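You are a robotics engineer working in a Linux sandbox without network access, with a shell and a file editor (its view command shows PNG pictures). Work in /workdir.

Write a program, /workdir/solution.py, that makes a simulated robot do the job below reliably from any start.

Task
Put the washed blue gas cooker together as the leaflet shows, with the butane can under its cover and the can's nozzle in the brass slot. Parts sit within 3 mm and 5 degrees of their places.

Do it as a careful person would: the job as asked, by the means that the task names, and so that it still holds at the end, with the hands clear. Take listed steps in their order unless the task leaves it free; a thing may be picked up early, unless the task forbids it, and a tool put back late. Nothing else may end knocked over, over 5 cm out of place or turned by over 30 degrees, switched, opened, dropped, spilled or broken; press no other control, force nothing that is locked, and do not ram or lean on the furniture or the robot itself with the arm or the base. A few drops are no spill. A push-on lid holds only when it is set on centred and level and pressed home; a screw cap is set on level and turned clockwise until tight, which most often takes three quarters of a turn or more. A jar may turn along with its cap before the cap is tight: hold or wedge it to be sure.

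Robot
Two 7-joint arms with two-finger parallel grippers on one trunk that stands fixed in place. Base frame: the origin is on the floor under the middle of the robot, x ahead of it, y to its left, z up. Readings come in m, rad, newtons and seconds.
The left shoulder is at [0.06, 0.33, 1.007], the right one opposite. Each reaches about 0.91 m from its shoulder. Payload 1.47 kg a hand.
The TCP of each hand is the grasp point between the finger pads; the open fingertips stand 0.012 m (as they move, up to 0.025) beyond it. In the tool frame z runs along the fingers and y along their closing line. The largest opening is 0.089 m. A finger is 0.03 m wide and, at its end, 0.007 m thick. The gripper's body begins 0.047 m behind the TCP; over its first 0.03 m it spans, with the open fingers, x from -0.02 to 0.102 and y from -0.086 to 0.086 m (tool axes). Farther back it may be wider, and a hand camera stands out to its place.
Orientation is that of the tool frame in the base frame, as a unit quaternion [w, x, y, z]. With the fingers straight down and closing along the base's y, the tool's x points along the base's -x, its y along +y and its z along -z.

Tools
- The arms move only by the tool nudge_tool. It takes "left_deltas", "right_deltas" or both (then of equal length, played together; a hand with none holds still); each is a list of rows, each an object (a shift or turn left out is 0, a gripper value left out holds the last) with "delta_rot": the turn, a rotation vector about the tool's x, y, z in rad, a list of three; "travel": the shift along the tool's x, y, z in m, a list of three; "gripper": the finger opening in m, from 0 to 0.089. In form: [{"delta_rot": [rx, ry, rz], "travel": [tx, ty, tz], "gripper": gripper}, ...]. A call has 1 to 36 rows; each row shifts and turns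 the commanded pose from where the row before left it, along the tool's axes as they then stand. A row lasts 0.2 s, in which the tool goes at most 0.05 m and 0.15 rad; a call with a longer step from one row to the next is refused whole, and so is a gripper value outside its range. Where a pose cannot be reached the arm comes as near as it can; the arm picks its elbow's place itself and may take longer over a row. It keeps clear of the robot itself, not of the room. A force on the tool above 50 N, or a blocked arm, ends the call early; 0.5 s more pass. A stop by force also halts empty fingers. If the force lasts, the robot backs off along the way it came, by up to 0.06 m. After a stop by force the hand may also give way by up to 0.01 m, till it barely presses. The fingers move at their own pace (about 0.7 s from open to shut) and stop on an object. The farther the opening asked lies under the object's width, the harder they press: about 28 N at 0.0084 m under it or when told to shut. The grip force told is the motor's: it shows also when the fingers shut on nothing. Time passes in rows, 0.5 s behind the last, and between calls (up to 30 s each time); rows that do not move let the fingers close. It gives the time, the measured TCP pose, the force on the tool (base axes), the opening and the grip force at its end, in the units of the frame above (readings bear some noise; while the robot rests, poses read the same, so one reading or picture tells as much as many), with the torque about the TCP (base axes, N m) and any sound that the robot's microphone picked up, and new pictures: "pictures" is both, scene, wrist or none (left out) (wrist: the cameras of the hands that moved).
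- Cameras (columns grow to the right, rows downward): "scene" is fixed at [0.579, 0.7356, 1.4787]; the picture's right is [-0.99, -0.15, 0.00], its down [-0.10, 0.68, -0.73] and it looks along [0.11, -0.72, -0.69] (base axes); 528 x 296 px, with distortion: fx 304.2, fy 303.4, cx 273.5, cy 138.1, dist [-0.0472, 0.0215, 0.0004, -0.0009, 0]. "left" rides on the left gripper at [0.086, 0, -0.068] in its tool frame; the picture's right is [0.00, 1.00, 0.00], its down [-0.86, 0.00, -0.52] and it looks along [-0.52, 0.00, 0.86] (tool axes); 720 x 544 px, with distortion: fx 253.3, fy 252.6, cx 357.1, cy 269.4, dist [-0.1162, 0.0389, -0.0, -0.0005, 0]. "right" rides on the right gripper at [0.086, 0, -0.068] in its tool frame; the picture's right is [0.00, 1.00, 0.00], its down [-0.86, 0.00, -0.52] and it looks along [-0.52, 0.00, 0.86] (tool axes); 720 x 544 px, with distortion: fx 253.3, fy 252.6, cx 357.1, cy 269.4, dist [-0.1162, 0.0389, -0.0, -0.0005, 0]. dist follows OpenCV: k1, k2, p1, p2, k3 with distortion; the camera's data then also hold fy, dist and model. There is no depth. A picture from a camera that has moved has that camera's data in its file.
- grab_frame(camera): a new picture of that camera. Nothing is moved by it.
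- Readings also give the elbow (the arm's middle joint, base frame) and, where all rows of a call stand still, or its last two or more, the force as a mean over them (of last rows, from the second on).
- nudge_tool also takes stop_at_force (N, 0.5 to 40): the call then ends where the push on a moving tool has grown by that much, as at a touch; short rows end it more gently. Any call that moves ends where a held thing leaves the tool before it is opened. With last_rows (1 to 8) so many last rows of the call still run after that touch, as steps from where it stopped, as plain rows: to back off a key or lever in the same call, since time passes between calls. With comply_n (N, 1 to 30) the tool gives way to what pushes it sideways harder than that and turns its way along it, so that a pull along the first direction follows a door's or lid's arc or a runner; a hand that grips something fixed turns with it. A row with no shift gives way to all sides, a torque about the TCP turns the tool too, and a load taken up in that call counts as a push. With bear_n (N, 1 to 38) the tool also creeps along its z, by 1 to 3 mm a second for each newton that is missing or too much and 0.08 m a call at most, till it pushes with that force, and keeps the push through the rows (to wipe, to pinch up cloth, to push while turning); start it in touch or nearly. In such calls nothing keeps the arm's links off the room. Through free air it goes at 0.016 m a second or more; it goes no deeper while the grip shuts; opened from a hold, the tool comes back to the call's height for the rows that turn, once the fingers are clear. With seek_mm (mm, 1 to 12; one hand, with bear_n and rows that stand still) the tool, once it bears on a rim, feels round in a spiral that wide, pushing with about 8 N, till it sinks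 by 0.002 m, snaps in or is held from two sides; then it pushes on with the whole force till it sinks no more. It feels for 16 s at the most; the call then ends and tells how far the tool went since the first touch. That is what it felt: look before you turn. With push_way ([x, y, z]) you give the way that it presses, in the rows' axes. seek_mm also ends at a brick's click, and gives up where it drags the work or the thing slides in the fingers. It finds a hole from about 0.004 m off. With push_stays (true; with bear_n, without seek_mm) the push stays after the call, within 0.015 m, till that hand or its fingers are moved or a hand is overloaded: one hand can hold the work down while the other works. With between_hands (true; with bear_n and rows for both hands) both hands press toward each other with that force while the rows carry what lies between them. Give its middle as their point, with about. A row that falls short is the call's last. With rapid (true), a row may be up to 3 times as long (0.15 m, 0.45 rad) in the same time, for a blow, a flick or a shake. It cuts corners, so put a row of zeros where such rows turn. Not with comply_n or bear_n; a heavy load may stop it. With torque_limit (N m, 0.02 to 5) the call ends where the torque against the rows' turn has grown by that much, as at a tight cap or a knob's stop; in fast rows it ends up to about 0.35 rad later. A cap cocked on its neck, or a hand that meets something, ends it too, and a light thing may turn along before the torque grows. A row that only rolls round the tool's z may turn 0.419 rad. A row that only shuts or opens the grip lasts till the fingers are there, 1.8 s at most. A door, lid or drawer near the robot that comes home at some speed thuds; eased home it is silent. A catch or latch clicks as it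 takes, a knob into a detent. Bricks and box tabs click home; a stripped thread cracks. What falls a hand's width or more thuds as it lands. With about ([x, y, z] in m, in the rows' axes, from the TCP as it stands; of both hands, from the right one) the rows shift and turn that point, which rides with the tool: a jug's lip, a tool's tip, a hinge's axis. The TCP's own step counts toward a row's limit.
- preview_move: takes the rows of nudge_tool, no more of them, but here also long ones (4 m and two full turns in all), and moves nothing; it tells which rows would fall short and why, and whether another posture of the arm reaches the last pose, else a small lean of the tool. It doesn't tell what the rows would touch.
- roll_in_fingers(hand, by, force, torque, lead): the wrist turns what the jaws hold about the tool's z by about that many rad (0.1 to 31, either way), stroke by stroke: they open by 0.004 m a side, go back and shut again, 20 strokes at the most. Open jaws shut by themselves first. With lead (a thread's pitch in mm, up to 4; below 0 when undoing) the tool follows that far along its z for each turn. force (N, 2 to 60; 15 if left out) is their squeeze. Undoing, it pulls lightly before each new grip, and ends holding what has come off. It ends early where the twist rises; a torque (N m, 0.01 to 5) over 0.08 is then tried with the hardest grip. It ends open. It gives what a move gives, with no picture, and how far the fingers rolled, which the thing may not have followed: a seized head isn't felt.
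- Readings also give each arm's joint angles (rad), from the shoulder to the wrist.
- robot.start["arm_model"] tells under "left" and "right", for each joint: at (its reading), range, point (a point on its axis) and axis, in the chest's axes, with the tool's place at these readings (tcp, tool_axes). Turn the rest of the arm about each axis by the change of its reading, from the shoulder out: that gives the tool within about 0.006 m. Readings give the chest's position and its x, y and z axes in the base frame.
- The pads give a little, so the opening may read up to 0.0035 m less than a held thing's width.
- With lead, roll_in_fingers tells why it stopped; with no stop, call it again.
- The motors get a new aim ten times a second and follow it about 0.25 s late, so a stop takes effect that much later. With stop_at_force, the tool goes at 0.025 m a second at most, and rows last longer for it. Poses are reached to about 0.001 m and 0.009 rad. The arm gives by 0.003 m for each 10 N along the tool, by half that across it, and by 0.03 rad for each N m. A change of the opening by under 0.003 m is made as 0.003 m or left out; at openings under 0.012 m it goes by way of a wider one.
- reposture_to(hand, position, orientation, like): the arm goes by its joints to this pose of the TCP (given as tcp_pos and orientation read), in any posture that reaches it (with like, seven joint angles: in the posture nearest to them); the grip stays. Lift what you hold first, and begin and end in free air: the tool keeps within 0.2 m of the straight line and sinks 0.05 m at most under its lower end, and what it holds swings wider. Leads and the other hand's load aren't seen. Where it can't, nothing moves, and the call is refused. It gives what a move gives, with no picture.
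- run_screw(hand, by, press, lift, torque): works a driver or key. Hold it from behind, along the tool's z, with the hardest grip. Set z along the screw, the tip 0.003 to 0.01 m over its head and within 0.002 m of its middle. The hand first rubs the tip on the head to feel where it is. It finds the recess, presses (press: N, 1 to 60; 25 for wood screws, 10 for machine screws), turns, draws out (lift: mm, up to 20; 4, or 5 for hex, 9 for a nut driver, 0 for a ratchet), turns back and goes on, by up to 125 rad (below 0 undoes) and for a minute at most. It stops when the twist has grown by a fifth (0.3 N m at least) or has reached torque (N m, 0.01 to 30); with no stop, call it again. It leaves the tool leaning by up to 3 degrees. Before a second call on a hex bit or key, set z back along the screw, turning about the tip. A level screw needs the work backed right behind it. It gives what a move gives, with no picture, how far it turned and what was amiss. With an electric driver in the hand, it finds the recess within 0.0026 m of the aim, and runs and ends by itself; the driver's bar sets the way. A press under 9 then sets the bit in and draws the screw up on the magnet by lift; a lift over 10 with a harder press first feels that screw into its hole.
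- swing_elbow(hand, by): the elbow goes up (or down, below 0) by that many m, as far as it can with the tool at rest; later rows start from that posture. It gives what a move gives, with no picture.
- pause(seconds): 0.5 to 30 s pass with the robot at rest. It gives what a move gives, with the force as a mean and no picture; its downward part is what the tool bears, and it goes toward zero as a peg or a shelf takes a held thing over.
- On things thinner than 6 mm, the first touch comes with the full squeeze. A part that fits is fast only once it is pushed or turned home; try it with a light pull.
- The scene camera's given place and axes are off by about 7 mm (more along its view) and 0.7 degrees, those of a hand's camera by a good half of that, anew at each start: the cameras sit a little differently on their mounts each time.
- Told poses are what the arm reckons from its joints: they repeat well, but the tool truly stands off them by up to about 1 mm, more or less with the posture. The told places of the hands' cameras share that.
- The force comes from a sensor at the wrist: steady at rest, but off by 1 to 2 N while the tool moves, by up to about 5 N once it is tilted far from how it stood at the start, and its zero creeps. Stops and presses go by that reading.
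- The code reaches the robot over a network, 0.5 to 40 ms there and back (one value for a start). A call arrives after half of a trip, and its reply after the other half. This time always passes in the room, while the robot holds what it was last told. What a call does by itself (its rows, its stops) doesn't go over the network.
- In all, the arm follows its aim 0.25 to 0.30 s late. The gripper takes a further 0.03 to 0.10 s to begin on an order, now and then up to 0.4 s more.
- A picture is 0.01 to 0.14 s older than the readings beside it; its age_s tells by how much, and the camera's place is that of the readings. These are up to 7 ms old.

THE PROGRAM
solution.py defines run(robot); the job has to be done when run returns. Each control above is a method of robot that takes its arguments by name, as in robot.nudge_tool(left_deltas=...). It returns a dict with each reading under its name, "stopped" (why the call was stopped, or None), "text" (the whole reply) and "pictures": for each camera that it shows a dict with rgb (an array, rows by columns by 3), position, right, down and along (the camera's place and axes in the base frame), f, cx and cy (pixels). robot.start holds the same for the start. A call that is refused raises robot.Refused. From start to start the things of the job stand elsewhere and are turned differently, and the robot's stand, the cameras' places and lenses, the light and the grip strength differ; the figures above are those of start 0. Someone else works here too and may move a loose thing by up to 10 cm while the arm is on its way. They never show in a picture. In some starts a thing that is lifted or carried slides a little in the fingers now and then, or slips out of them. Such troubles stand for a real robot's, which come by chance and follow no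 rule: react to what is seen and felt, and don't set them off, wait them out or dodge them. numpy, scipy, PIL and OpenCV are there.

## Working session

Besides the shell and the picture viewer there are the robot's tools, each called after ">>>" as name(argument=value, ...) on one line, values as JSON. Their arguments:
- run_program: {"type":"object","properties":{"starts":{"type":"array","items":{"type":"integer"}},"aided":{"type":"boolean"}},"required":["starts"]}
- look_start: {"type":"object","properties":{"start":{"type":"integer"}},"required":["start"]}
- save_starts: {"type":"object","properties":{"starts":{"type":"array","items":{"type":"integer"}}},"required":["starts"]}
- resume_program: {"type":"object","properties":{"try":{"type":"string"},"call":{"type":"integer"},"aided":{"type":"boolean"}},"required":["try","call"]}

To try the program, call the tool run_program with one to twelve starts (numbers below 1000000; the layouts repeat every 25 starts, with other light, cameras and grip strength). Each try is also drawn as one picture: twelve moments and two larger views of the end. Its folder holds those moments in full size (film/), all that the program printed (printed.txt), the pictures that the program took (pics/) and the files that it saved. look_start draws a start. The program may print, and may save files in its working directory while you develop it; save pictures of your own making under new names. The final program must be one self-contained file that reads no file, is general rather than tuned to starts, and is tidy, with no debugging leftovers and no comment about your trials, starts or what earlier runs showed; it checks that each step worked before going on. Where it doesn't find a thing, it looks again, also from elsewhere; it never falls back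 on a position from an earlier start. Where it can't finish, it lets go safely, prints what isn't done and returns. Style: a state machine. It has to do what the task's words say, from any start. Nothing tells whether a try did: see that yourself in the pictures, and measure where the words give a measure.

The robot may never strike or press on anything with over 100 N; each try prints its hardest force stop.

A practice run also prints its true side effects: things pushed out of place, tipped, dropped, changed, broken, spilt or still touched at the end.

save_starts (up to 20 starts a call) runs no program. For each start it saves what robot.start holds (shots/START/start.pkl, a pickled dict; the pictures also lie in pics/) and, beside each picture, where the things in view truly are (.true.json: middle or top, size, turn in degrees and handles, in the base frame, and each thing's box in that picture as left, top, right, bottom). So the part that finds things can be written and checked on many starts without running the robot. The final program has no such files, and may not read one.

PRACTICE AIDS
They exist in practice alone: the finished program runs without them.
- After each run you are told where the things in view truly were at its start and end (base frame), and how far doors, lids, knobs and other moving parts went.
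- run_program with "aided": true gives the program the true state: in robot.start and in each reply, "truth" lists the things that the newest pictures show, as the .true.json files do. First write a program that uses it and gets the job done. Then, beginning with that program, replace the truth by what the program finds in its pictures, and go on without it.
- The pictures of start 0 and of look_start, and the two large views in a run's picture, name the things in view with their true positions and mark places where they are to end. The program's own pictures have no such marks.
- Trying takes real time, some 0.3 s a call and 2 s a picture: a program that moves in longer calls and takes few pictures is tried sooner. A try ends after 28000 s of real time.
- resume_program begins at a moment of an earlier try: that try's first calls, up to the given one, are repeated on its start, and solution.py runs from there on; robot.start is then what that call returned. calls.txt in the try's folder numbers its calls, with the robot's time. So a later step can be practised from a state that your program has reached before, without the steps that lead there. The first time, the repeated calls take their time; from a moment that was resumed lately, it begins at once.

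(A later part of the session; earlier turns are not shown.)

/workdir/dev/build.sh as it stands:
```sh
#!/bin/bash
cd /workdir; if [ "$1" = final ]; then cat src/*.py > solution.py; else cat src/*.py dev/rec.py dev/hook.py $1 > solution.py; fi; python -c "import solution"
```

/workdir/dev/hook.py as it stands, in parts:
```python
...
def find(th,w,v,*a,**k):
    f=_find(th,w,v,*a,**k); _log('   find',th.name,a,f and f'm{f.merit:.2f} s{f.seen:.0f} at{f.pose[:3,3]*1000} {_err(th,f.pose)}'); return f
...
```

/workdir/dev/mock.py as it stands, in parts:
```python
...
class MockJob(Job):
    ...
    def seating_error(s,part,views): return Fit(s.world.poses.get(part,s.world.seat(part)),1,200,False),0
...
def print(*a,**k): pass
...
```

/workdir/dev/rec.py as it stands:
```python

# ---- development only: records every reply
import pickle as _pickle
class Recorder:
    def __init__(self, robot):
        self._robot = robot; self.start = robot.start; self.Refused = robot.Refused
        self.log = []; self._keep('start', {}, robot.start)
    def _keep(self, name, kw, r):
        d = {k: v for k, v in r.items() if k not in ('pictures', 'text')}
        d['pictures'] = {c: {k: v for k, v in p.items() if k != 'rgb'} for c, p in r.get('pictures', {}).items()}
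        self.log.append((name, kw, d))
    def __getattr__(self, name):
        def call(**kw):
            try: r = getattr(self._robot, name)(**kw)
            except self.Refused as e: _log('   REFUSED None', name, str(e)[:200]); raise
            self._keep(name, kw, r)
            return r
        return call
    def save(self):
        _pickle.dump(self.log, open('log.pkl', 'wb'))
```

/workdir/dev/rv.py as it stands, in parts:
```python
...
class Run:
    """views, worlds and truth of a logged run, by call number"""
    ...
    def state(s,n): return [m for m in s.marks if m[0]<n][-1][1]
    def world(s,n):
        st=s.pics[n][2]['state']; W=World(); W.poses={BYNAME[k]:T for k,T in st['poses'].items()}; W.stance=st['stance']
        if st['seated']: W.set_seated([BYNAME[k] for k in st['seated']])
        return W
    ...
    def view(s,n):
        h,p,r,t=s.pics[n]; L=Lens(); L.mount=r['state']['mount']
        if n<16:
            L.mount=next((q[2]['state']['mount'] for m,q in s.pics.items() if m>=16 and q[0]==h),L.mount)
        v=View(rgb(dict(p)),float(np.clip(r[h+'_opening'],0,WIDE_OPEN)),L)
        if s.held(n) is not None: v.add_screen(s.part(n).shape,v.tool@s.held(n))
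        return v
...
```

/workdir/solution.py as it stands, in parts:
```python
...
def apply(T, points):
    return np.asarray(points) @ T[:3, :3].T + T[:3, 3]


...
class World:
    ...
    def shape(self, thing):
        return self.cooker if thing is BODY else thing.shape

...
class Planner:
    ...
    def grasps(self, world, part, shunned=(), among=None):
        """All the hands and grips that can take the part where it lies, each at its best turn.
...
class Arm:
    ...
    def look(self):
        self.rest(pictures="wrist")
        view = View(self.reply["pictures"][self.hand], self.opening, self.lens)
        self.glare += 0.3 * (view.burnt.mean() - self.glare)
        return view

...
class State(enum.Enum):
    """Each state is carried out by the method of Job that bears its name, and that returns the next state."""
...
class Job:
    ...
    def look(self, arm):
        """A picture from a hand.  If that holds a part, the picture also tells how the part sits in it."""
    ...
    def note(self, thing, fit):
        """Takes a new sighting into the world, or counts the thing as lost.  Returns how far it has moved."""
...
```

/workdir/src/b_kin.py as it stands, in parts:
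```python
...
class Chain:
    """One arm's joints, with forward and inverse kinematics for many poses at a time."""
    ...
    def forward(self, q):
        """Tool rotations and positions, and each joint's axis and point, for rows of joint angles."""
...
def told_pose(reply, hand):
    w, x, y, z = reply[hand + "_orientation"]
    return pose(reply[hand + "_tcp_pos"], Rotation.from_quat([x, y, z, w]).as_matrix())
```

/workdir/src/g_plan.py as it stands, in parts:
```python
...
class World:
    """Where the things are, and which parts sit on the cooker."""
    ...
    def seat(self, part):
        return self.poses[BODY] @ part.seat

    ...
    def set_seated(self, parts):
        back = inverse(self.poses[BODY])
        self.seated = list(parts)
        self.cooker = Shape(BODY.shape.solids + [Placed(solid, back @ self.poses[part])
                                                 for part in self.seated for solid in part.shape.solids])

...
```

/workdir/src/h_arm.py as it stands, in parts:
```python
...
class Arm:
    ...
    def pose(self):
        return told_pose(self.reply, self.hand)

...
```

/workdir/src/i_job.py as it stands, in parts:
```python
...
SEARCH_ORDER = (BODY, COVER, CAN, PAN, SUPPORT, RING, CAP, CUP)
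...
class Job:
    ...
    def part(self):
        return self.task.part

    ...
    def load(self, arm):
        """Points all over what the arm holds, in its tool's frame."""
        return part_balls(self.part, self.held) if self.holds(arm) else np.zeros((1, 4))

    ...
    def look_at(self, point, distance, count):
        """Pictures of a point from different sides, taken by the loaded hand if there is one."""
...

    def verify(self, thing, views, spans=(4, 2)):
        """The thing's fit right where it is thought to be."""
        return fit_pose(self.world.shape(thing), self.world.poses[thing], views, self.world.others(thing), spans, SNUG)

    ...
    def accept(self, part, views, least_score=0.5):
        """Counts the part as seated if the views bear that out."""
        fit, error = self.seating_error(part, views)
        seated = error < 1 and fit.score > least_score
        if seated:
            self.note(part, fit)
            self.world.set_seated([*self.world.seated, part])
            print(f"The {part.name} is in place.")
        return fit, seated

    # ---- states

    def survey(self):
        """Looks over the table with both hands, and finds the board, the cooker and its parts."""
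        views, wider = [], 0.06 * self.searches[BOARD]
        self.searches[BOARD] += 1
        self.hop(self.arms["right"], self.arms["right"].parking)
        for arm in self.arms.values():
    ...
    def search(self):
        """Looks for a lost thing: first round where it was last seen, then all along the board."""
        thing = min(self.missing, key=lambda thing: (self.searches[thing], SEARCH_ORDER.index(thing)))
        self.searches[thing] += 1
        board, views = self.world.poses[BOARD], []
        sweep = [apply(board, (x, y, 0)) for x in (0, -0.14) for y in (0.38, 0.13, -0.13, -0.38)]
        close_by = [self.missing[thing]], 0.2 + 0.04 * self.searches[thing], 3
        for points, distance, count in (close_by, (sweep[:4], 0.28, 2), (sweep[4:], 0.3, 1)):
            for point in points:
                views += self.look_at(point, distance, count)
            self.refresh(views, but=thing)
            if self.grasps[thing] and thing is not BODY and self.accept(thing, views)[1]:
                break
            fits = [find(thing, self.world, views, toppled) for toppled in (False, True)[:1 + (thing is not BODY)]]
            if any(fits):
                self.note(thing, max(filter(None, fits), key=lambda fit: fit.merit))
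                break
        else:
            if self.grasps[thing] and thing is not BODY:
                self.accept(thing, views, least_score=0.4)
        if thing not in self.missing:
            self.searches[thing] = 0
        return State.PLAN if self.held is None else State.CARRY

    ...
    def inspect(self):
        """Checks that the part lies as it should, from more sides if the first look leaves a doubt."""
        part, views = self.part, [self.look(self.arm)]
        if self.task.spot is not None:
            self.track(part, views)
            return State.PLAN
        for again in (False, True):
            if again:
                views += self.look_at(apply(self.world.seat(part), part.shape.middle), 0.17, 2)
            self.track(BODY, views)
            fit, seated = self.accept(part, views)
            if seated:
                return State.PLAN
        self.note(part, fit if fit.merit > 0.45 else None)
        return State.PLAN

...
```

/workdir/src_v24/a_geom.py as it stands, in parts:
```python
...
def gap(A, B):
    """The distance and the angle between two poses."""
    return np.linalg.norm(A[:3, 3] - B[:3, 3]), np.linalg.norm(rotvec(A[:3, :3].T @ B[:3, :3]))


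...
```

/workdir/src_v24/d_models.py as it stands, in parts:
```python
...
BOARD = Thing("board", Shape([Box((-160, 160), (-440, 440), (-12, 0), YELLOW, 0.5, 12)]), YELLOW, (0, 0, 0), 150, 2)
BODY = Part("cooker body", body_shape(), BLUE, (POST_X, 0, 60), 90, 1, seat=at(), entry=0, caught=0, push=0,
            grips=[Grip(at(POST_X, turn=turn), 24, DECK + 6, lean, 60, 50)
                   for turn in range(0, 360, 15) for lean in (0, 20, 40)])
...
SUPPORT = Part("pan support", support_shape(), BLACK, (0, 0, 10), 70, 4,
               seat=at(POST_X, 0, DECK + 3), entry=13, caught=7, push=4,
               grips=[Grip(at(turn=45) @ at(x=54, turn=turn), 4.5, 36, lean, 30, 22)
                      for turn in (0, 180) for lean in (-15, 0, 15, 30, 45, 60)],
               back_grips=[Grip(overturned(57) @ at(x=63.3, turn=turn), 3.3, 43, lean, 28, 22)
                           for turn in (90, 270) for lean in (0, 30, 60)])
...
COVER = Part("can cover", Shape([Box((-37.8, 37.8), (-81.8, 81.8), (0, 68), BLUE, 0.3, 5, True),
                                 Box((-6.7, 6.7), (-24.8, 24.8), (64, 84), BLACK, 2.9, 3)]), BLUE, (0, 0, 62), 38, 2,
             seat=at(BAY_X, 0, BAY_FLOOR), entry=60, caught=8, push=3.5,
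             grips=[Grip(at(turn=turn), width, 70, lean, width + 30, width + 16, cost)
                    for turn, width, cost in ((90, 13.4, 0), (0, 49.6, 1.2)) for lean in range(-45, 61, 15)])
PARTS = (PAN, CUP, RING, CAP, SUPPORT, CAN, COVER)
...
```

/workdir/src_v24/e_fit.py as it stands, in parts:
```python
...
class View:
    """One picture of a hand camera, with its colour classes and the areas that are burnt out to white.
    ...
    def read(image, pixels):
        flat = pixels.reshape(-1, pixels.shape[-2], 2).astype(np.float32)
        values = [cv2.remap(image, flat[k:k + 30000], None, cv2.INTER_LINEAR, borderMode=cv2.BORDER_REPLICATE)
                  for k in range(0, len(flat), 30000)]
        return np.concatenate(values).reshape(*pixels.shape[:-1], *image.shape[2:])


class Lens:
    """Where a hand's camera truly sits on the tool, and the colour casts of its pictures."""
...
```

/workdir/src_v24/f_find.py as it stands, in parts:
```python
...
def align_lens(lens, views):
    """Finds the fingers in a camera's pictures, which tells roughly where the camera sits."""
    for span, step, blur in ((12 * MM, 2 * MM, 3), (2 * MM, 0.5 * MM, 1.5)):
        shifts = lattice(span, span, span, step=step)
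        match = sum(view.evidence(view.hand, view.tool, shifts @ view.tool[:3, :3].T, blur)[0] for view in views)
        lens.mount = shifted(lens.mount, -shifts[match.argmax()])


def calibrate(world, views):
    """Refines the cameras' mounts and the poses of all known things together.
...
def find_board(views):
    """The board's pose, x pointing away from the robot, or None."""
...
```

```bash
cd /workdir && cat src/f_find.py; cat dev/rv.py; cat runs/033_start2047/pics/262_right.json
```

```text
# ---------------------------------------------------------------------------------------- finding things

WORKTOP = 0.752
CELL = 4 * MM
FLOOR_PLAN = np.stack(np.meshgrid(np.arange(0.24, 1.1, CELL), np.arange(-0.8, 0.8, CELL), indexing="ij"), -1)
ON_THE_FLAT = (0.02, 0.02, 1e-5, 1e-5, 1e-5, 0.3)
SNUG = (2 * MM, 2 * MM, 2 * MM, 2 * DEG, 2 * DEG, 2 * DEG)
STANDING = (0.6 * MM, 0.6 * MM, 0.2 * MM, 0.06 * DEG, 0.06 * DEG, 0.25 * DEG)


def lattice(*spans, step):
    """All shifts up to the spans along x, y and z."""
    return np.array(list(itertools.product(*(np.arange(-int(s / step), int(s / step) + 1) * step for s in spans))))


def plan_view(views, maps, heights, masks=None):
    """The mean of a map of each view over the floor plan at given heights, and how many views show each cell."""
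    points = np.dstack([FLOOR_PLAN, np.broadcast_to(heights, FLOOR_PLAN.shape[:2])])
    total, count = 0, 0
    for k, (view, image) in enumerate(zip(views, maps)):
        local = apply(inverse(view.camera), points).astype(np.float32)
        pixels = view.pixels(local)
        weight = view.shows(pixels) * ramp(local[..., 2], 0.03, 0.05) * (view.read(masks[k], pixels) if masks else 1)
        total, count = total + view.read(image, pixels) * weight, count + weight
    return (total / np.maximum(count, 0.5)).astype(np.float32), count


def disc_mean(image, radius):
    n = int(radius / CELL) + 1
    kernel = (np.hypot(*np.mgrid[-n:n + 1, -n:n + 1]) * CELL <= radius).astype(np.float32)
    return cv2.filter2D(image, -1, kernel / kernel.sum())


def peaks(score, count, apart):
    score, found = score.copy(), []
    while len(found) < count and score.max() > 0:
        found.append(FLOOR_PLAN.reshape(-1, 2)[score.argmax()])
        score[np.linalg.norm(FLOOR_PLAN - found[-1], axis=2) < apart] = 0
    return found


def roundness(view):
    """How strongly edges of all directions meet near each pixel."""
    size = np.linalg.norm(view.grain(1), axis=2)
    return cv2.GaussianBlur(size, (0, 0), 9) - np.linalg.norm(view.grain(9), axis=2)


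def lowest(thing, T):
    return apply(T, thing.shape.skin)[:, 2].min()


def tilt(T):
    return angle_between(T[:3, 2], Z)


def attitudes(thing, toppled):
    """The rotations in which a thing may lie: as it is put out, or also after a fall."""
    if thing.round:
        tilts = (15, 30, 45, 60) if thing.shape.reach < 0.05 else ()
        tilts += (90, 120, 150) if toppled else ()
        leaning = [rot(Z * a * DEG) @ rot(Y * t * DEG) for t in tilts for a in range(0, 360, 30 if t != 90 else 12)]
        return [np.eye(3), *leaning] + [rot(X * math.pi)] * toppled
    sides = [np.eye(3)] + [rot(axis * a * DEG) for axis, a in ((X, 90), (Y, 90), (X, 180)) if toppled]
    return [rot(Z * a) @ R for k, R in enumerate(sides)
            for a in np.arange(0, 2 * math.pi if k else thing.period, 7.5 * DEG)]


def upright_axes(thing, T):
    """A round thing's pose, turned about its own axis so that its x axis climbs most steeply."""
    if not thing.round or abs(T[2, 2]) > math.cos(DEG):
        return T
    up = T[2, :3]
    return T @ turn_z(math.atan2(up[1], up[0]))


def nearest_views(views, point, count):
    """The views that show a point, nearest first."""
    showing = [view for view in views if apply(inverse(view.camera), point)[2] > 0.03
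               and view.shows(view.project(point[None, None]))[0, 0] > 0.5]
    return sorted(showing, key=lambda view: np.linalg.norm(view.camera[:3, 3] - point))[:count]


def best_starts(shape, guesses, shifts, views, blur, count, rough=False):
    """The guessed poses, each at its best shift, that lie best on the edges in the views."""
    rated = []
    for T in guesses:
        match, weight = sum(view.evidence(shape, T, shifts, blur, rough) for view in views)
        score = match / np.sqrt(weight + 20)
        rated.append((score.max(), shifted(T, shifts[score.argmax()])))
    return sorted(rated, key=lambda item: -item[0])[:count]


def align_lens(lens, views):
    """Finds the fingers in a camera's pictures, which tells roughly where the camera sits."""
    for span, step, blur in ((12 * MM, 2 * MM, 3), (2 * MM, 0.5 * MM, 1.5)):
        shifts = lattice(span, span, span, step=step)
        match = sum(view.evidence(view.hand, view.tool, shifts @ view.tool[:3, :3].T, blur)[0] for view in views)
        lens.mount = shifted(lens.mount, -shifts[match.argmax()])


def calibrate(world, views):
    """Refines the cameras' mounts and the poses of all known things together.
    The parts keep their height over the board, and what lies flat stays flat."""
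    lenses, things = list({view.lens: None for view in views}), list(world.poses)
    slots = {item: slice(6 * k, 6 * k + 6) for k, item in enumerate(lenses + things)}
    rows = np.eye(6 * len(slots))
    prior = np.diag(np.tile(1 / np.square([5 * MM] * 3 + [0.1] * 3), len(slots)))
    for thing in things:
        ties = rows[slots[thing]][2:5] - np.outer(X, rows[slots[BOARD]][2])
        if tilt(world.poses[thing]) < 0.05 * DEG:
            prior += ties.T @ ties * 1e13
        elif thing is not BODY:
            prior += np.outer(ties[0], ties[0]) * 1e13
    for span in (5, 3, 2, 2):
        A, b = prior.copy(), np.zeros(len(prior))
        for lens in lenses:
            firmness = 1 / np.square([6 * MM] * 3 + [0.5 * DEG] * 3)
            A[slots[lens], slots[lens]] += np.diag(firmness)
            b[slots[lens]] += firmness * offset_from(inverse(NOMINAL_MOUNT) @ lens.mount, np.eye(4))
        for view, thing in itertools.product(views, [None] + [t for t in things if t is not BOARD]):
            shape, T = (view.hand, view.tool) if thing is None else (thing.shape, world.poses[thing])
            trace = Trace(view, shape, T, [] if thing is None else world.others(thing))
            if len(trace.points) > 10:
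                trace.search(T, span)
                weight, miss, by_shape, by_camera = trace.equations(T, max(0.5 * span, 0.8))
                J = by_camera @ rows[slots[view.lens]] + (0 if thing is None else by_shape @ rows[slots[thing]])
                A += J.T @ (J * weight[:, None])
                b += J.T @ (weight * miss)
        step = -np.linalg.solve(A, b)
        for lens in lenses:
            lens.mount = lens.mount @ nudged(np.eye(4), step[slots[lens]])
        for thing in things:
            world.poses[thing] = nudged(world.poses[thing], step[slots[thing]])


def find_board(views):
    """The board's pose, x pointing away from the robot, or None."""
    yellow, count = plan_view(views, [view.classes[YELLOW] for view in views], WORKTOP)
    inner = cv2.blur(yellow, (int(0.32 / CELL), int(0.88 / CELL))[::-1])
    centre = FLOOR_PLAN.reshape(-1, 2)[inner.argmax()]
    guesses = [pose([*centre, WORKTOP], rot(Z * a * DEG)) for a in np.arange(-12, 12.1, 1.5)]
    starts = [best_starts(BOARD.shape, guesses, lattice(0.02, 0.12, 0, step=6 * MM) + X * x, views, 3, 1)[0]
              for x in (-0.04, 0, 0.04)]
    best = max((fit_pose(BOARD.shape, T, views, slack=ON_THE_FLAT) for _, T in starts), key=lambda fit: fit.score)
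    return best.pose if best.score > 0.25 and inner.max() > 0.15 else None


def uncovered(view, things):
    """One where none of the given shapes at their poses can show."""
    mask = np.ones(view.size[::-1], np.float32)
    for shape, T in things:
        local = apply(inverse(view.camera) @ T, shape.skin)
        if local[:, 2].min() > 0.02:
            hull = cv2.convexHull(view.pixels(local).astype(np.int32))
            cv2.polylines(cv2.fillConvexPoly(mask, hull, 0), [hull], True, 0, 9)
    return mask


def spots_for(thing, world, views, on_cooker):
    """Places on the floor plan, on the cooker or off it, where the views show something like the thing."""
    radius, height = thing.blob_radius, world.ground(FLOOR_PLAN) + thing.blob_at[2]
    masks = [uncovered(view, world.others(SUPPORT, *[BODY] * on_cooker)) for view in views]
    colour, count = plan_view(views, [view.classes[thing.colour] for view in views], height, masks)
    free = world.on_table(FLOOR_PLAN) & (world.on_cooker(FLOOR_PLAN) == on_cooker) & (count > 0.5)
    if thing.colour == BLACK:
        free &= cv2.dilate(cv2.morphologyEx(colour, cv2.MORPH_OPEN, np.ones((20, 20))), np.ones((3, 3))) < 0.85
    known = free.astype(np.float32)
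    inner, wider = (disc_mean(colour * known, r) / np.maximum(disc_mean(known, r), 0.6) for r in (radius, 1.4 * radius))
    spots = peaks((inner - 0.9 * wider - 0.01) * known, 2 if on_cooker else 3, 1.3 * radius)
    if thing.colour in (SILVER, BLACK):
        busy = plan_view(views, [roundness(view) for view in views], height, masks)[0]
        busy = peaks(disc_mean(busy * known, 0.8 * radius) * known, 2 if on_cooker else 6, 1.5 * radius)
        spots += [spot for spot in busy if all(np.linalg.norm(spot - other) > 0.3 * radius for other in spots)]
    return spots


def settle_fit(thing, world, T, views):
    """Fits the thing as it may rest: at any tilt, and lying flat if it seems to.  None if it cannot rest there.
    Unsteady and upside-down poses have to fit clearly better than others."""
    shape, others = world.shape(thing), world.others(thing)
    free = fit_pose(shape, T, views, others, slack=(0.02, 0.02, 0.004, 0.15, 0.15, 0.3))
    T, middle, fits = free.pose, apply(free.pose, thing.shape.middle), []
    if thing is BODY:
        if world.squarely_on_board(T, 3 * MM):
            flat = pose([*T[:2, 3], world.table + BOARD_THICKNESS], rot(Z * heading(T)))
            return fit_pose(shape, flat, views, others, (4, 2, 2), ON_THE_FLAT)
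        return free if abs(T[2, 3] - world.table - BOARD_THICKNESS) < 9 * MM and tilt(T) < 6 * DEG else None
    if abs(T[2, 2]) > math.cos(8 * DEG):
        R = rot(swing(T[:3, 2], Z * np.sign(T[2, 2]))) @ T[:3, :3]
        for R in (R, R @ rot(X * math.pi))[:1 + (thing in (RING, CAP))]:
            flat = pose([*middle[:2], 0], R)
            flat = shifted(flat, Z * (world.ground(middle[:2]) - lowest(thing, flat)))
            if abs(apply(flat, shape.middle)[2] - middle[2]) < 10 * MM:
                fits.append(fit_pose(shape, flat, views, others, (5, 3, 2, 2), ON_THE_FLAT))
    landed = world.landed(thing, T, unit(sum(unit(view.camera[:3, 3] - middle) for view in views)))
    if landed is not None:
        fits.append(fit_pose(shape, landed, views, others, (4, 2, 2), (0.02, 0.02, 0.3 * MM, 0.02, 0.02, 0.1)))
        fits[-1].merit -= 0.04
    for fit in fits:
        fit.pose = upright_axes(thing, fit.pose)
        fit.merit *= world.steadiness(thing, fit.pose) * (0.85 if tilt(fit.pose) > 150 * DEG else 1)
    return max(fits, key=lambda fit: fit.merit, default=None)


def resting_poses(thing, world, spot, toppled):
    """The poses in which the thing could lie at a spot of the floor plan, the plain upright ones first."""
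    ground, slab, poses = float(world.ground(spot)), BOARD.shape.solids[0], []
    at_edge = world.over(BOARD, slab, spot, 0.04) > world.over(BOARD, slab, spot, -0.04)
    for R in attitudes(thing, toppled):
        T = pose([*(spot - (R @ thing.blob_at)[:2]), 0], R)
        levels = (world.table + BOARD_THICKNESS, world.table) if at_edge and thing is not BODY else (ground,)
        poses += [shifted(T, Z * (level - lowest(thing, T))) for level in levels]
    return poses


def find(thing, world, views, toppled=False):
    """Searches the views for a thing; a body seen before has not turned far.  Returns the best fit, or None."""
    if not views:
        return None
    shape = world.shape(thing)
    span, step = (48 * MM, 6 * MM) if shape.reach > 0.09 else (16 * MM, 4 * MM)
    leads, rest = [], world.without(thing)
    known = world.poses.get(BODY) if thing is BODY else None
    spots = spots_for(thing, rest, views, False) + spots_for(thing, rest, views, True)
    if known is not None:
        spots += list(apply(known, thing.blob_at)[:2] + lattice(0.08, 0.08, 0, step=0.08)[:, :2])
    for spot in spots:
        blob = np.r_[spot, rest.ground(spot) + thing.blob_at[2]]
        near = nearest_views(views, blob, 4) or ([] if known is None else views[-1:])
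        if near:
            blur = round(float(np.clip(0.6 * step * near[0].scale(np.r_[spot, world.table]), 1.5, 5)))
            guesses = [T for T in resting_poses(thing, rest, spot, toppled)
                       if known is None or gap(T, known)[1] < 50 * DEG]
            rise = 2 * step if rest.on_cooker(spot, 0.02) else 0
            shifts = lattice(span, span, rise, step=step) + Z * rise
            starts = best_starts(shape, guesses, shifts, near[:3], blur, 12, rough=True)
            plain = best_starts(shape, guesses[:1], shifts, near[:3], blur, 1, rough=True)
            leads.append((starts[0][0], near, blur, [T for _, T in plain + starts]))
    fits = []
    for _, near, blur, starts in sorted(leads, key=lambda lead: -lead[0])[:4]:
        close = lattice(step, step, step / 2, step=step / 2)
        starts = starts[:1] + [T for _, T in best_starts(shape, starts[1:], close, near, max(blur - 1, 1), 3)]
        fits += [fit for fit in (settle_fit(thing, world, T, near) for T in starts) if fit and fit.sure]
        if any(fit.merit > 0.6 for fit in fits):
            break
    return max(fits, key=lambda fit: fit.merit, default=None)


def fit_cooker(world, views):
    """The cooker's fit close to where it was last seen, at the height and level that it is known to stand at."""
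    T, stance = world.poses[BODY], world.stance
    T = pose([*T[:2, 3], stance[2, 3]], rot(Z * (heading(T) - heading(stance))) @ stance[:3, :3])
    return fit_pose(world.cooker, T, views, world.others(BODY), (5, 3, 2, 2), STANDING)


def refind(thing, world, views):
    """The thing's fit close to where it was last seen or, unless that is convincing, where it fits clearly better."""
    T = world.poses[thing]
    if thing is BODY:
        fits = [fit_cooker(world, views)]
    else:
        near = best_starts(thing.shape, [T], lattice(10 * MM, 10 * MM, 0, step=2 * MM), views, 2, 1)[0][1]
        fits = [settle_fit(thing, world, start, views) for start in (T, near)]
    here = max((fit for fit in fits if fit and fit.sure), key=lambda fit: fit.merit, default=None)
    if here and here.merit > 0.55:
        return here
    there = find(thing, world, views, toppled=tilt(T) > 65 * DEG)
    return there if there and (not here or there.merit > here.merit + 0.1) else here


def fit_held(part, held, world, view):
    """The fit of a part between the fingers, where it may have slid along the pads or turned about their line.
    The farther it would have turned, the better it has to fit."""
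    axes, T, others = view.tool[:3, :3], view.tool @ held, world.others(part)
    slack = (5 * MM, 0.2 * MM, 5 * MM, 1 * DEG, 5 * DEG, 1 * DEG)
    fit = fit_pose(part.shape, T, [view], others, slack=slack, axes=axes)
    if fit.merit > 0.65:
        return fit
    guesses = [view.tool @ pose(rotation=rot(Y * a * DEG)) @ held for a in range(-45, 46, 5)]
    shifts = lattice(35 * MM, 0, 35 * MM, step=2.5 * MM) @ axes.T
    slid = [fit_pose(part.shape, start, [view], others, slack=slack, axes=axes)
            for _, start in best_starts(part.shape, guesses, shifts, [view], 2, 4)]
    return max([fit, *slid], key=lambda other: other.merit - 0.03 * (other is not fit) - 0.15 * gap(other.pose, T)[1])
exec(open('dev/lib.py').read())
BYNAME={t.name:t for t in (BOARD,BODY,*PARTS)}
TRUE={th:NAMES[k] for k,th in KEY.items()}
class Run:
    """views, worlds and truth of a logged run, by call number"""
    def __init__(s,d):
        s.d=d; pics,s.log=load_run(d); s.pics={}
        for h,p,r,t in pics:
            n=next(i for i,e in enumerate(s.log) if e[2] is r)
            if 'state' in r: s.pics[n]=(h,p,r,t)
        s.states={}; st=None; part=None
        import re
        s.marks=[(int(m[1]),m[2],m[3]) for m in (re.match(r'#(\d+) ([A-Z_]+)(.*)',l) for l in open(d+'/dev.log')) if m]
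    def state(s,n): return [m for m in s.marks if m[0]<n][-1][1]
    def world(s,n):
        st=s.pics[n][2]['state']; W=World(); W.poses={BYNAME[k]:T for k,T in st['poses'].items()}; W.stance=st['stance']
        if st['seated']: W.set_seated([BYNAME[k] for k in st['seated']])
        return W
    def part(s,n): return BYNAME.get(s.pics[n][2]['state']['part'])
    def held(s,n): return s.pics[n][2]['state']['held']
    def truth(s,n,th=None):
        t=s.pics[n][3]; return t if th is None else t.get(TRUE[th])
    def view(s,n):
        h,p,r,t=s.pics[n]; L=Lens(); L.mount=r['state']['mount']
        if n<16:
            L.mount=next((q[2]['state']['mount'] for m,q in s.pics.items() if m>=16 and q[0]==h),L.mount)
        v=View(rgb(dict(p)),float(np.clip(r[h+'_opening'],0,WIDE_OPEN)),L)
        if s.held(n) is not None: v.add_screen(s.part(n).shape,v.tool@s.held(n))
        return v
    def err(s,n,th,T):
        t=s.truth(n,th); return (apply(T,th.shape.middle if th is not BODY else [0,-0.009,0.0413])-t['centre'])/MM
{"position": [0.5421, -0.4938, 0.9939], "right": [-0.6401, -0.7683, 0.0029], "down": [-0.6577, 0.55, 0.5147], "along": [-0.3969, 0.3276, -0.8575], "f": 253.3, "cx": 357.1, "cy": 269.4, "fy": 252.6, "dist": [-0.1162, 0.0389, -0.0, -0.0005, 0], "model": "radial", "age_s": 0.103}
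```

```bash
cd /workdir && cat > dev/fa.py <<'E'
import json,glob,sys
from PIL import Image
exec(''.join(open(f).read() for f in sorted(glob.glob('src/*.py'))))
d='runs/033_start2047/pics/'
L={'left':Lens(),'right':Lens()}
def V(f):
    p=json.load(open(f[:-4]+'.json')); p['rgb']=np.array(Image.open(f).convert('RGB'))
    return View(p,0.089,L['left' if 'left' in f else 'right'])
fs=[f for f in sorted(glob.glob(d+'*.png')) if 'scene' not in f and not f.startswith(d+'000')]
views=[V(f) for f in fs[:6]]
align_lens(L['left'],views[:3]); align_lens(L['right'],views[3:])
W=World(); W.poses[BOARD]=find_board(views)
for t in SEARCH_ORDER:
    W.poses[t]=find(t,W,views).pose
    if t in (BODY,SEARCH_ORDER[-1]): calibrate(W,views)
W.stance=W.poses[BODY]
for p in PARTS[:-1]: W.poses[p]=W.seat(p)
W.set_seated(PARTS[:-1]); del W.poses[COVER]
J=Job.__new__(Job); J.world=W
g=lambda n: V(glob.glob(d+'%03d_*.png'%n)[0])
for ns in ((262,265,272),(278,282),(285,288,294),(373,376),(370,)):
    fit,e=J.seating_error(COVER,[g(n) for n in ns]); print(ns,'score %.2f seen %.0f merit %.2f err %.2f'%(fit.score,fit.seen,fit.merit,e))
f=find(COVER,W,[g(n) for n in (262,265,272)]); print(f and (f.merit,f.pose[:3,3]))
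E
python dev/fa.py
```

```text
(262, 265, 272) score 0.49 seen 148 merit 0.42 err 0.86
(278, 282) score 0.27 seen 262 merit 0.24 err inf
(285, 288, 294) score 0.14 seen 458 merit 0.13 err inf
(373, 376) score 0.86 seen 218 merit 0.77 err 0.32
(370,) score 0.92 seen 166 merit 0.80 err 0.21
(np.float64(0.7785291315482514), array([ 0.49367606, -0.45410574,  0.75204814]))
```

```bash
cd /workdir && cp solution.py solution_v25.py.txt && cp -r src src_v25 && python - <<'E'
p='src/i_job.py'; s=open(p).read()
def sub(a,b):
    global s
    assert s.count(a)==1,a
    s=s.replace(a,b)
sub('''    def verify(self, thing, views, spans=(4, 2)):''','''    def look_at_seat(self, part):
        return self.look_at(apply(self.world.seat(part), part.shape.middle), 0.17, 2)

    def verify(self, thing, views, spans=(4, 2)):''')
sub('''        return fit, seated

''','''        return fit, seated

    def dropped_in(self, thing, views, least_score=0.5):
        """True if a part that was handled and lost seems to be in its seat, and a close look bears that out."""
        if thing is BODY or not self.grasps[thing] or self.seating_error(thing, views)[1] > 1:
            return False
        return self.accept(thing, self.look_at_seat(thing), least_score)[1]

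''')
sub('''            if self.grasps[thing] and thing is not BODY and self.accept(thing, views)[1]:
                break''','''            if self.dropped_in(thing, views):
                break''')
sub('''            if self.grasps[thing] and thing is not BODY:
                self.accept(thing, views, least_score=0.4)''','''            self.dropped_in(thing, views, least_score=0.4)''')
sub('''                views += self.look_at(apply(self.world.seat(part), part.shape.middle), 0.17, 2)''','''                views += self.look_at_seat(part)''')
open(p,'w').write(s)
E
awk 'length>120' src/*.py; dev/build.sh final; diff src_v25/i_job.py src/i_job.py; grep -n "def look_at\|def accept\|accept" dev/hook.py dev/rec.py dev/mock.py
```

```text
192a193,195
>     def look_at_seat(self, part):
>         return self.look_at(apply(self.world.seat(part), part.shape.middle), 0.17, 2)
> 
261a265,270
>     def dropped_in(self, thing, views, least_score=0.5):
>         """True if a part that was handled and lost seems to be in its seat, and a close look bears that out."""
>         if thing is BODY or not self.grasps[thing] or self.seating_error(thing, views)[1] > 1:
>             return False
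>         return self.accept(thing, self.look_at_seat(thing), least_score)[1]
> 
300c309
<             if self.grasps[thing] and thing is not BODY and self.accept(thing, views)[1]:
---
>             if self.dropped_in(thing, views):
307,308c316
<             if self.grasps[thing] and thing is not BODY:
<                 self.accept(thing, views, least_score=0.4)
---
>             self.dropped_in(thing, views, least_score=0.4)
491c499
<                 views += self.look_at(apply(self.world.seat(part), part.shape.middle), 0.17, 2)
---
>                 views += self.look_at_seat(part)
```

```bash
cd /workdir && cat > dev/x_lost.py <<'E'


def _inspect(self):
    self.look(self.arm)
    self.note(self.part, None)
    return State.PLAN


Job.inspect = _inspect
E
dev/build.sh dev/x_lost.py && tail -12 solution.py
```

```text
    try: _Job(robot).run()
    except Exception: _log(traceback.format_exc()); print('CRASH')
    finally: robot.save()


def _inspect(self):
    self.look(self.arm)
    self.note(self.part, None)
    return State.PLAN


Job.inspect = _inspect
```

>>> run_program(starts=[62,68,73], aided=true)

```text
start 62: the program ran to its end; ended at 761 s after 491 calls; force stops 0; side effects: none; picture: runs/034_start62/film.png
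truly, at the start (base frame, m): blue cooker body middle [0.614, -0.092, 0.793], turned 176.0 degrees; round drip pan middle [0.715, 0.191, 0.76], turned -3.0 degrees; black pan support middle [0.73, -0.295, 0.78], turned -90.0 degrees; silver burner cup middle [0.487, 0.105, 0.759], turned -63.0 degrees; brass flame ring middle [0.539, 0.227, 0.76], turned 87.0 degrees; black burner cap middle [0.562, 0.33, 0.759], turned -145.0 degrees; green butane can middle [0.507, -0.309, 0.82], turned 85.0 degrees; blue can cover middle [0.573, -0.417, 0.794], turned 86.0 degrees; yellow prep board middle [0.66, -0.06, 0.746], turned -90.0 degrees
truly, at the end (base frame, m): blue cooker body middle [0.614, -0.092, 0.793], turned 176.0 degrees; round drip pan middle [0.655, -0.105, 0.826], turned 0.0 degrees; black pan support middle [0.655, -0.104, 0.849], turned -94.0 degrees; silver burner cup middle [0.655, -0.104, 0.833], turned -123.0 degrees; brass flame ring middle [0.656, -0.105, 0.847], turned 58.0 degrees; black burner cap middle [0.656, -0.105, 0.857], turned -53.0 degrees; blue can cover middle [0.526, -0.095, 0.82], turned 176.0 degrees
The cooker is put together.

start 68: the program ran to its end; ended at 760 s after 493 calls; force stops 0; side effects: none; picture: runs/034_start68/film.png
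truly, at the start (base frame, m): blue cooker body middle [0.643, -0.062, 0.793], turned -90.0 degrees; round drip pan middle [0.728, 0.173, 0.76], turned -90.0 degrees; black pan support middle [0.721, -0.297, 0.78], turned -90.0 degrees; silver burner cup middle [0.497, 0.158, 0.764], turned 167.0 degrees; brass flame ring middle [0.568, 0.208, 0.76], turned -90.0 degrees; black burner cap middle [0.609, 0.288, 0.759], turned 75.0 degrees; green butane can middle [0.558, -0.293, 0.82], turned -4.0 degrees; blue can cover middle [0.578, -0.453, 0.794], turned -75.0 degrees; yellow prep board middle [0.652, -0.062, 0.746], turned -90.0 degrees
truly, at the end (base frame, m): blue cooker body middle [0.643, -0.062, 0.793], turned -90.0 degrees; round drip pan middle [0.652, -0.021, 0.826], turned -107.0 degrees; black pan support middle [0.654, -0.02, 0.849], turned -90.0 degrees; silver burner cup middle [0.652, -0.02, 0.833], turned 143.0 degrees; brass flame ring middle [0.652, -0.02, 0.847], turned -119.0 degrees; black burner cap middle [0.652, -0.02, 0.857], turned -72.0 degrees; blue can cover middle [0.651, -0.149, 0.82], turned 90.0 degrees
The cooker is put together.

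start 73: the program ran to its end; ended at 790 s after 495 calls; force stops 0; side effects: none; picture: runs/034_start73/film.png
truly, at the start (base frame, m): blue cooker body middle [0.601, -0.11, 0.793], turned -90.0 degrees; round drip pan middle [0.685, 0.125, 0.76], turned -90.0 degrees; black pan support middle [0.68, -0.345, 0.78], turned -90.0 degrees; silver burner cup middle [0.472, 0.068, 0.764], turned 15.0 degrees; brass flame ring middle [0.493, 0.168, 0.76], turned -173.0 degrees; black burner cap middle [0.513, 0.304, 0.759], turned -1.0 degrees; green butane can middle [0.515, -0.355, 0.82], turned 179.0 degrees; blue can cover middle [0.516, -0.501, 0.794], turned 66.0 degrees; yellow prep board middle [0.61, -0.11, 0.746], turned -90.0 degrees
truly, at the end (base frame, m): blue cooker body middle [0.601, -0.11, 0.793], turned -90.0 degrees; round drip pan middle [0.61, -0.067, 0.826], turned -99.0 degrees; black pan support middle [0.61, -0.067, 0.849], turned 0.0 degrees; silver burner cup middle [0.61, -0.068, 0.833], turned 4.0 degrees; brass flame ring middle [0.611, -0.068, 0.847], turned 166.0 degrees; black burner cap middle [0.611, -0.068, 0.857], turned -164.0 degrees; blue can cover middle [0.61, -0.197, 0.82], turned 90.0 degrees
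The cooker is put together.
```

```bash
cd /workdir && for r in runs/034_*; do echo $r; grep -c " GRASP" $r/dev.log; grep -c " SEARCH" $r/dev.log; grep -c "in place" $r/dev.log; done; dev/build.sh final; tail -5 solution.py
```

```text
runs/034_start62
7
7
7
runs/034_start68
7
7
7
runs/034_start73
8
8
7
        return State.END


def run(robot):
    Job(robot).run()
```

>>> resume_program(try="033_start2047", call=1)

```text
start 2047: the program ran to its end; ended at 1013 s after 488 calls; force stops 0; side effects: none; picture: runs/035_start2047/film.png
truly, at the start (base frame, m): blue cooker body middle [0.602, -0.074, 0.793], turned -90.0 degrees; round drip pan middle [0.686, 0.161, 0.76], turned -90.0 degrees; black pan support middle [0.681, -0.309, 0.78], turned -90.0 degrees; silver burner cup middle [0.436, 0.129, 0.758], turned -150.0 degrees; brass flame ring middle [0.542, 0.287, 0.76], turned 11.0 degrees; black burner cap middle [0.68, 0.289, 0.759], turned 81.0 degrees; green butane can middle [0.474, -0.26, 0.82], turned -74.0 degrees; blue can cover middle [0.495, -0.453, 0.794], turned 96.0 degrees; yellow prep board middle [0.611, -0.074, 0.746], turned -90.0 degrees
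truly, at the end (base frame, m): blue cooker body middle [0.602, -0.074, 0.793], turned -90.0 degrees; round drip pan middle [0.611, -0.032, 0.826], turned -104.0 degrees; black pan support middle [0.611, -0.032, 0.849], turned 0.0 degrees; silver burner cup middle [0.611, -0.032, 0.833], turned 58.0 degrees; brass flame ring middle [0.61, -0.032, 0.847], turned -20.0 degrees; black burner cap middle [0.61, -0.032, 0.857], turned 50.0 degrees; green butane can middle [0.608, -0.163, 0.81], turned 90.0 degrees; blue can cover middle [0.612, -0.163, 0.82], turned 90.0 degrees
The drip pan is in place.
The silver cup is in place.
Setback in APPROACH: there is no clear way.
The brass ring is in place.
The black cap is in place.
Setback in CARRY: the part has left the hand.
Setback in CARRY: there is no clear way.
The pan support is in place.
The butane can is in place.
The can cover is in place.
Setback in REVIEW: there is no clear way.
Setback in REVIEW: there is no clear way.
Setback in REVIEW: there is no clear way.
Setback in REVIEW: there is no clear way.
Setback in REVIEW: there is no clear way.
Setback in REVIEW: there is no clear way.
Setback in REVIEW: there is no clear way.
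Setback in REVIEW: there is no clear way.
Setback in REVIEW: there is no clear way.
Not done: the last check
```

```bash
cd /workdir && cat > solution.py <<'E'
def run(robot):
    s = robot.start
    for h in ("left", "right"):
        m = s["arm_model"][h]
        print(h, m["at"], s[h + "_joint angles"], m["tcp"], m["tool_axes"], s[h + "_orientation"])
E
```

```text
(no output)
```

>>> resume_program(try="033_start2047", call=1)

```text
start 2047: the program ran to its end; ended at 3 s after 0 calls; force stops 0; side effects: none; picture: runs/036_start2047/film.png
truly, at the start (base frame, m): blue cooker body middle [0.602, -0.074, 0.793], turned -90.0 degrees; round drip pan middle [0.686, 0.161, 0.76], turned -90.0 degrees; black pan support middle [0.681, -0.309, 0.78], turned -90.0 degrees; silver burner cup middle [0.436, 0.129, 0.758], turned -150.0 degrees; brass flame ring middle [0.542, 0.287, 0.76], turned 11.0 degrees; black burner cap middle [0.68, 0.289, 0.759], turned 81.0 degrees; green butane can middle [0.474, -0.26, 0.82], turned -74.0 degrees; blue can cover middle [0.495, -0.453, 0.794], turned 96.0 degrees; yellow prep board middle [0.611, -0.074, 0.746], turned -90.0 degrees
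truly, at the end (base frame, m): blue cooker body middle [0.602, -0.074, 0.793], turned -90.0 degrees; round drip pan middle [0.686, 0.161, 0.76], turned -90.0 degrees; black pan support middle [0.681, -0.309, 0.78], turned -90.0 degrees; silver burner cup middle [0.436, 0.129, 0.758], turned -150.0 degrees; brass flame ring middle [0.542, 0.287, 0.76], turned 11.0 degrees; black burner cap middle [0.68, 0.289, 0.759], turned 81.0 degrees; green butane can middle [0.474, -0.26, 0.82], turned -74.0 degrees; blue can cover middle [0.495, -0.453, 0.794], turned 96.0 degrees
left [0.89012, -0.30369, -0.22619, 1.90468, -0.06754, 1.5331, -2.4651] [0.89, -0.304, -0.225, 1.904, -0.068, 1.532, -2.464] [0.3765, 0.1079, 0.1126] [[-1.0, 0.0001, -0.0006], [0.0001, 1.0, 0.0001], [0.0006, 0.0001, -1.0]] [0.0, 0.0, 1.0, 0.0]
right [1.33553, -0.68015, -0.79587, 2.23455, -0.47194, 1.43798, -2.4103] [-0.468, -0.578, -0.007, 2.183, -0.007, 1.538, -0.97] [0.3998, -0.2329, 0.0272] [[-1.0, -0.0005, -0.001], [-0.0005, 1.0, -0.001], [0.001, -0.001, -1.0]] [0.0, 0.969, 0.246, -0.002]
```

```bash
cd /workdir && dev/build.sh final; tail -3 solution.py
```

```text
def run(robot):
    Job(robot).run()
```

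```bash
cd /workdir && python - <<'E'
import pickle,glob,numpy as np
from scipy.spatial.transform import Rotation as R
a=[];b=[]
for f in sorted(glob.glob('shots/*/start.pkl'))[:145]:
    s=pickle.load(open(f,'rb'))
    C=np.array(s['chest axes']).T
    for h in ('left','right'):
        w,x,y,z=s[h+'_orientation']; T=R.from_quat([x,y,z,w]).as_matrix(); M=np.array(s['arm_model'][h]['tool_axes'])
        a.append(np.abs(C@M.T-T).max()); b.append(np.abs(C@M-T).max())
print(len(a),'rows are axes',np.mean(a),np.max(a),' columns are axes',np.mean(b),np.max(b))
E
grep -n "told_pose" src/*.py dev/*.py | head
```

```text
290 rows are axes 0.0006956738407941618 0.001399980000100001  columns are axes 0.001539101006230184 0.007799980000100001
src/b_kin.py:15:        self.tool = pose(apply(chest, model["tcp"]), told_pose(start, hand)[:3, :3])
src/b_kin.py:99:def told_pose(reply, hand):
src/h_arm.py:31:        return told_pose(self.reply, self.hand)
dev/ba.py:49:                    p,r=V[i]; C=(campose(p) if mode=='cam' else told_pose(r,hand)@MOUNT)@d6(x)
dev/calls.py:7:        h='left' if 'left_deltas' in kw else 'right'; T=told_pose(last,h); T0=T.copy()
dev/calls.py:9:        o=offset_from(told_pose(r,h),T); c=offset_from(T,T0)
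dev/cv.py:15:                    else: rows.append((i,np.array(r[h+'_tcp_pos']),np.array(r[h+'_mean force'])-rest0[h+'_mean force'],np.array(r[h+'_ft_torque'])-rest0[h+'_ft_torque'],told_pose(r,h)))
dev/h1.py:6:    p,r=R[k]; v=View(rgb(p),0.089,Lens()); T=told_pose(r,'left'); print(r['left_opening'])
dev/jt.py:7:        T=told_pose(r,h)
dev/p4.py:13:    print('  parked right',P.chains['right'].forward(np.array([r['right_joint angles']]))[3][0][[0,3,5,6]].ravel(),r['right_tcp_pos'], told_pose(r,'right')[:3,0])
```

```bash
cd /workdir && python - <<'E'
p='src/b_kin.py'; s=open(p).read()
a='''pose(apply(chest, model["tcp"]), told_pose(start, hand)[:3, :3])'''
assert a in s
s=s.replace(a,'''chest @ pose(model["tcp"], Rotation.from_matrix(np.array(model["tool_axes"]).T).as_matrix())''')
open(p,'w').write(s)
E
awk 'length>120' src/*.py; sed -n 8,18p src/b_kin.py; dev/build.sh final; python - <<'E'
import pickle,glob,numpy as np,solution as S
e=[]
for f in sorted(glob.glob('shots/*/start.pkl'))[:145]:
    s=pickle.load(open(f,'rb'))
    for h in ('left','right'):
        c=S.Chain(s,h); R,p,_,_=c.forward(np.array([s[h+'_joint angles']])); e.append(S.gap(S.pose(p[0],R[0]),S.told_pose(s,h)))
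print(np.max(e,0))
E
```

```text
    def __init__(self, start, hand):
        model = start["arm_model"][hand]
        chest = pose(start["chest position"], np.array(start["chest axes"]).T)
        self.zero = np.array(model["at"])
        self.low, self.high = np.array(model["range"]).T
        self.axes = unit(np.array(model["axis"]) @ chest[:3, :3].T)
        self.points = apply(chest, model["point"])
        self.tool = chest @ pose(model["tcp"], Rotation.from_matrix(np.array(model["tool_axes"]).T).as_matrix())
        self.shoulder = self.points[0]
        self.skews = np.array([np.cross(np.eye(3), a) for a in self.axes])

[0.00124438 0.00391539]
```

>>> resume_program(try="033_start2047", call=1)

```text
start 2047: the program ran to its end; ended at 465 s after 255 calls; force stops 0; side effects: none; picture: runs/037_start2047/film.png
truly, at the start (base frame, m): blue cooker body middle [0.602, -0.074, 0.793], turned -90.0 degrees; round drip pan middle [0.686, 0.161, 0.76], turned -90.0 degrees; black pan support middle [0.681, -0.309, 0.78], turned -90.0 degrees; silver burner cup middle [0.436, 0.129, 0.758], turned -150.0 degrees; brass flame ring middle [0.542, 0.287, 0.76], turned 11.0 degrees; black burner cap middle [0.68, 0.289, 0.759], turned 81.0 degrees; green butane can middle [0.474, -0.26, 0.82], turned -74.0 degrees; blue can cover middle [0.495, -0.453, 0.794], turned 96.0 degrees; yellow prep board middle [0.611, -0.074, 0.746], turned -90.0 degrees
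truly, at the end (base frame, m): blue cooker body middle [0.602, -0.074, 0.793], turned -90.0 degrees; round drip pan middle [0.611, -0.032, 0.826], turned -145.0 degrees; black pan support middle [0.611, -0.033, 0.849], turned -90.0 degrees; silver burner cup middle [0.611, -0.032, 0.833], turned 149.0 degrees; brass flame ring middle [0.61, -0.032, 0.847], turned -11.0 degrees; black burner cap middle [0.61, -0.032, 0.857], turned 77.0 degrees; green butane can middle [0.606, -0.162, 0.81], turned 90.0 degrees; blue can cover middle [0.611, -0.162, 0.82], turned 89.0 degrees
The drip pan is in place.
The silver cup is in place.
The brass ring is in place.
The black cap is in place.
The pan support is in place.
The butane can is in place.
The can cover is in place.
The cooker is put together.
```

```bash
cd /workdir && cat > dev/fb.py <<'E'
exec(open('dev/rv.py').read())
import glob
for d in sorted(glob.glob('runs/034_*')):
    R=Run(d); groups={}
    for n in R.pics:
        if n>16 and R.state(n)=='SEARCH': groups.setdefault([m for m in R.marks if m[0]<n][-1][0],[]).append(n)
    out=[]
    for k,ns in groups.items():
        W=R.world(ns[-1]); i=len(W.seated)
        J=Job.__new__(Job); J.world=W; vs=[R.view(n) for n in ns[-2:]]
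        f,e=J.seating_error(PARTS[i],vs); s='%s %.2f'%(PARTS[i].name.split()[-1],f.score)
        if i+1<len(PARTS) and PARTS[i] is not SUPPORT:
            W.poses[PARTS[i]]=f.pose; W.set_seated(PARTS[:i+1]); W.poses.pop(PARTS[i+1],None)
            g,e=J.seating_error(PARTS[i+1],vs); s+=' (absent %s %.2f err %.1f)'%(PARTS[i+1].name.split()[-1],g.score,e)
        out.append(s)
    print(d[-7:],'; '.join(out))
E
python dev/fb.py 2>&1 | tail -8
```

```text
start62 pan 0.93 (absent cup 0.14 err inf); cup 0.69 (absent ring 0.20 err inf); ring 0.60 (absent cap 0.22 err inf); cap 0.83 (absent support 0.10 err inf); support 0.82; can 0.68 (absent cover 0.15 err inf); cover 0.89
start68 pan 0.90 (absent cup 0.11 err inf); cup 0.86 (absent ring 0.19 err inf); ring 0.61 (absent cap 0.31 err inf); cap 0.69 (absent support 0.16 err inf); support 0.72; can 0.75 (absent cover 0.15 err inf); cover 0.84
start73 pan 0.89 (absent cup 0.12 err inf); cup 0.75 (absent ring 0.22 err inf); ring 0.56 (absent cap 0.29 err inf); cap 0.23 (absent support 0.07 err inf); cap 0.75 (absent support 0.13 err inf); support 0.77; can 0.77 (absent cover 0.20 err inf); cover 0.87
```

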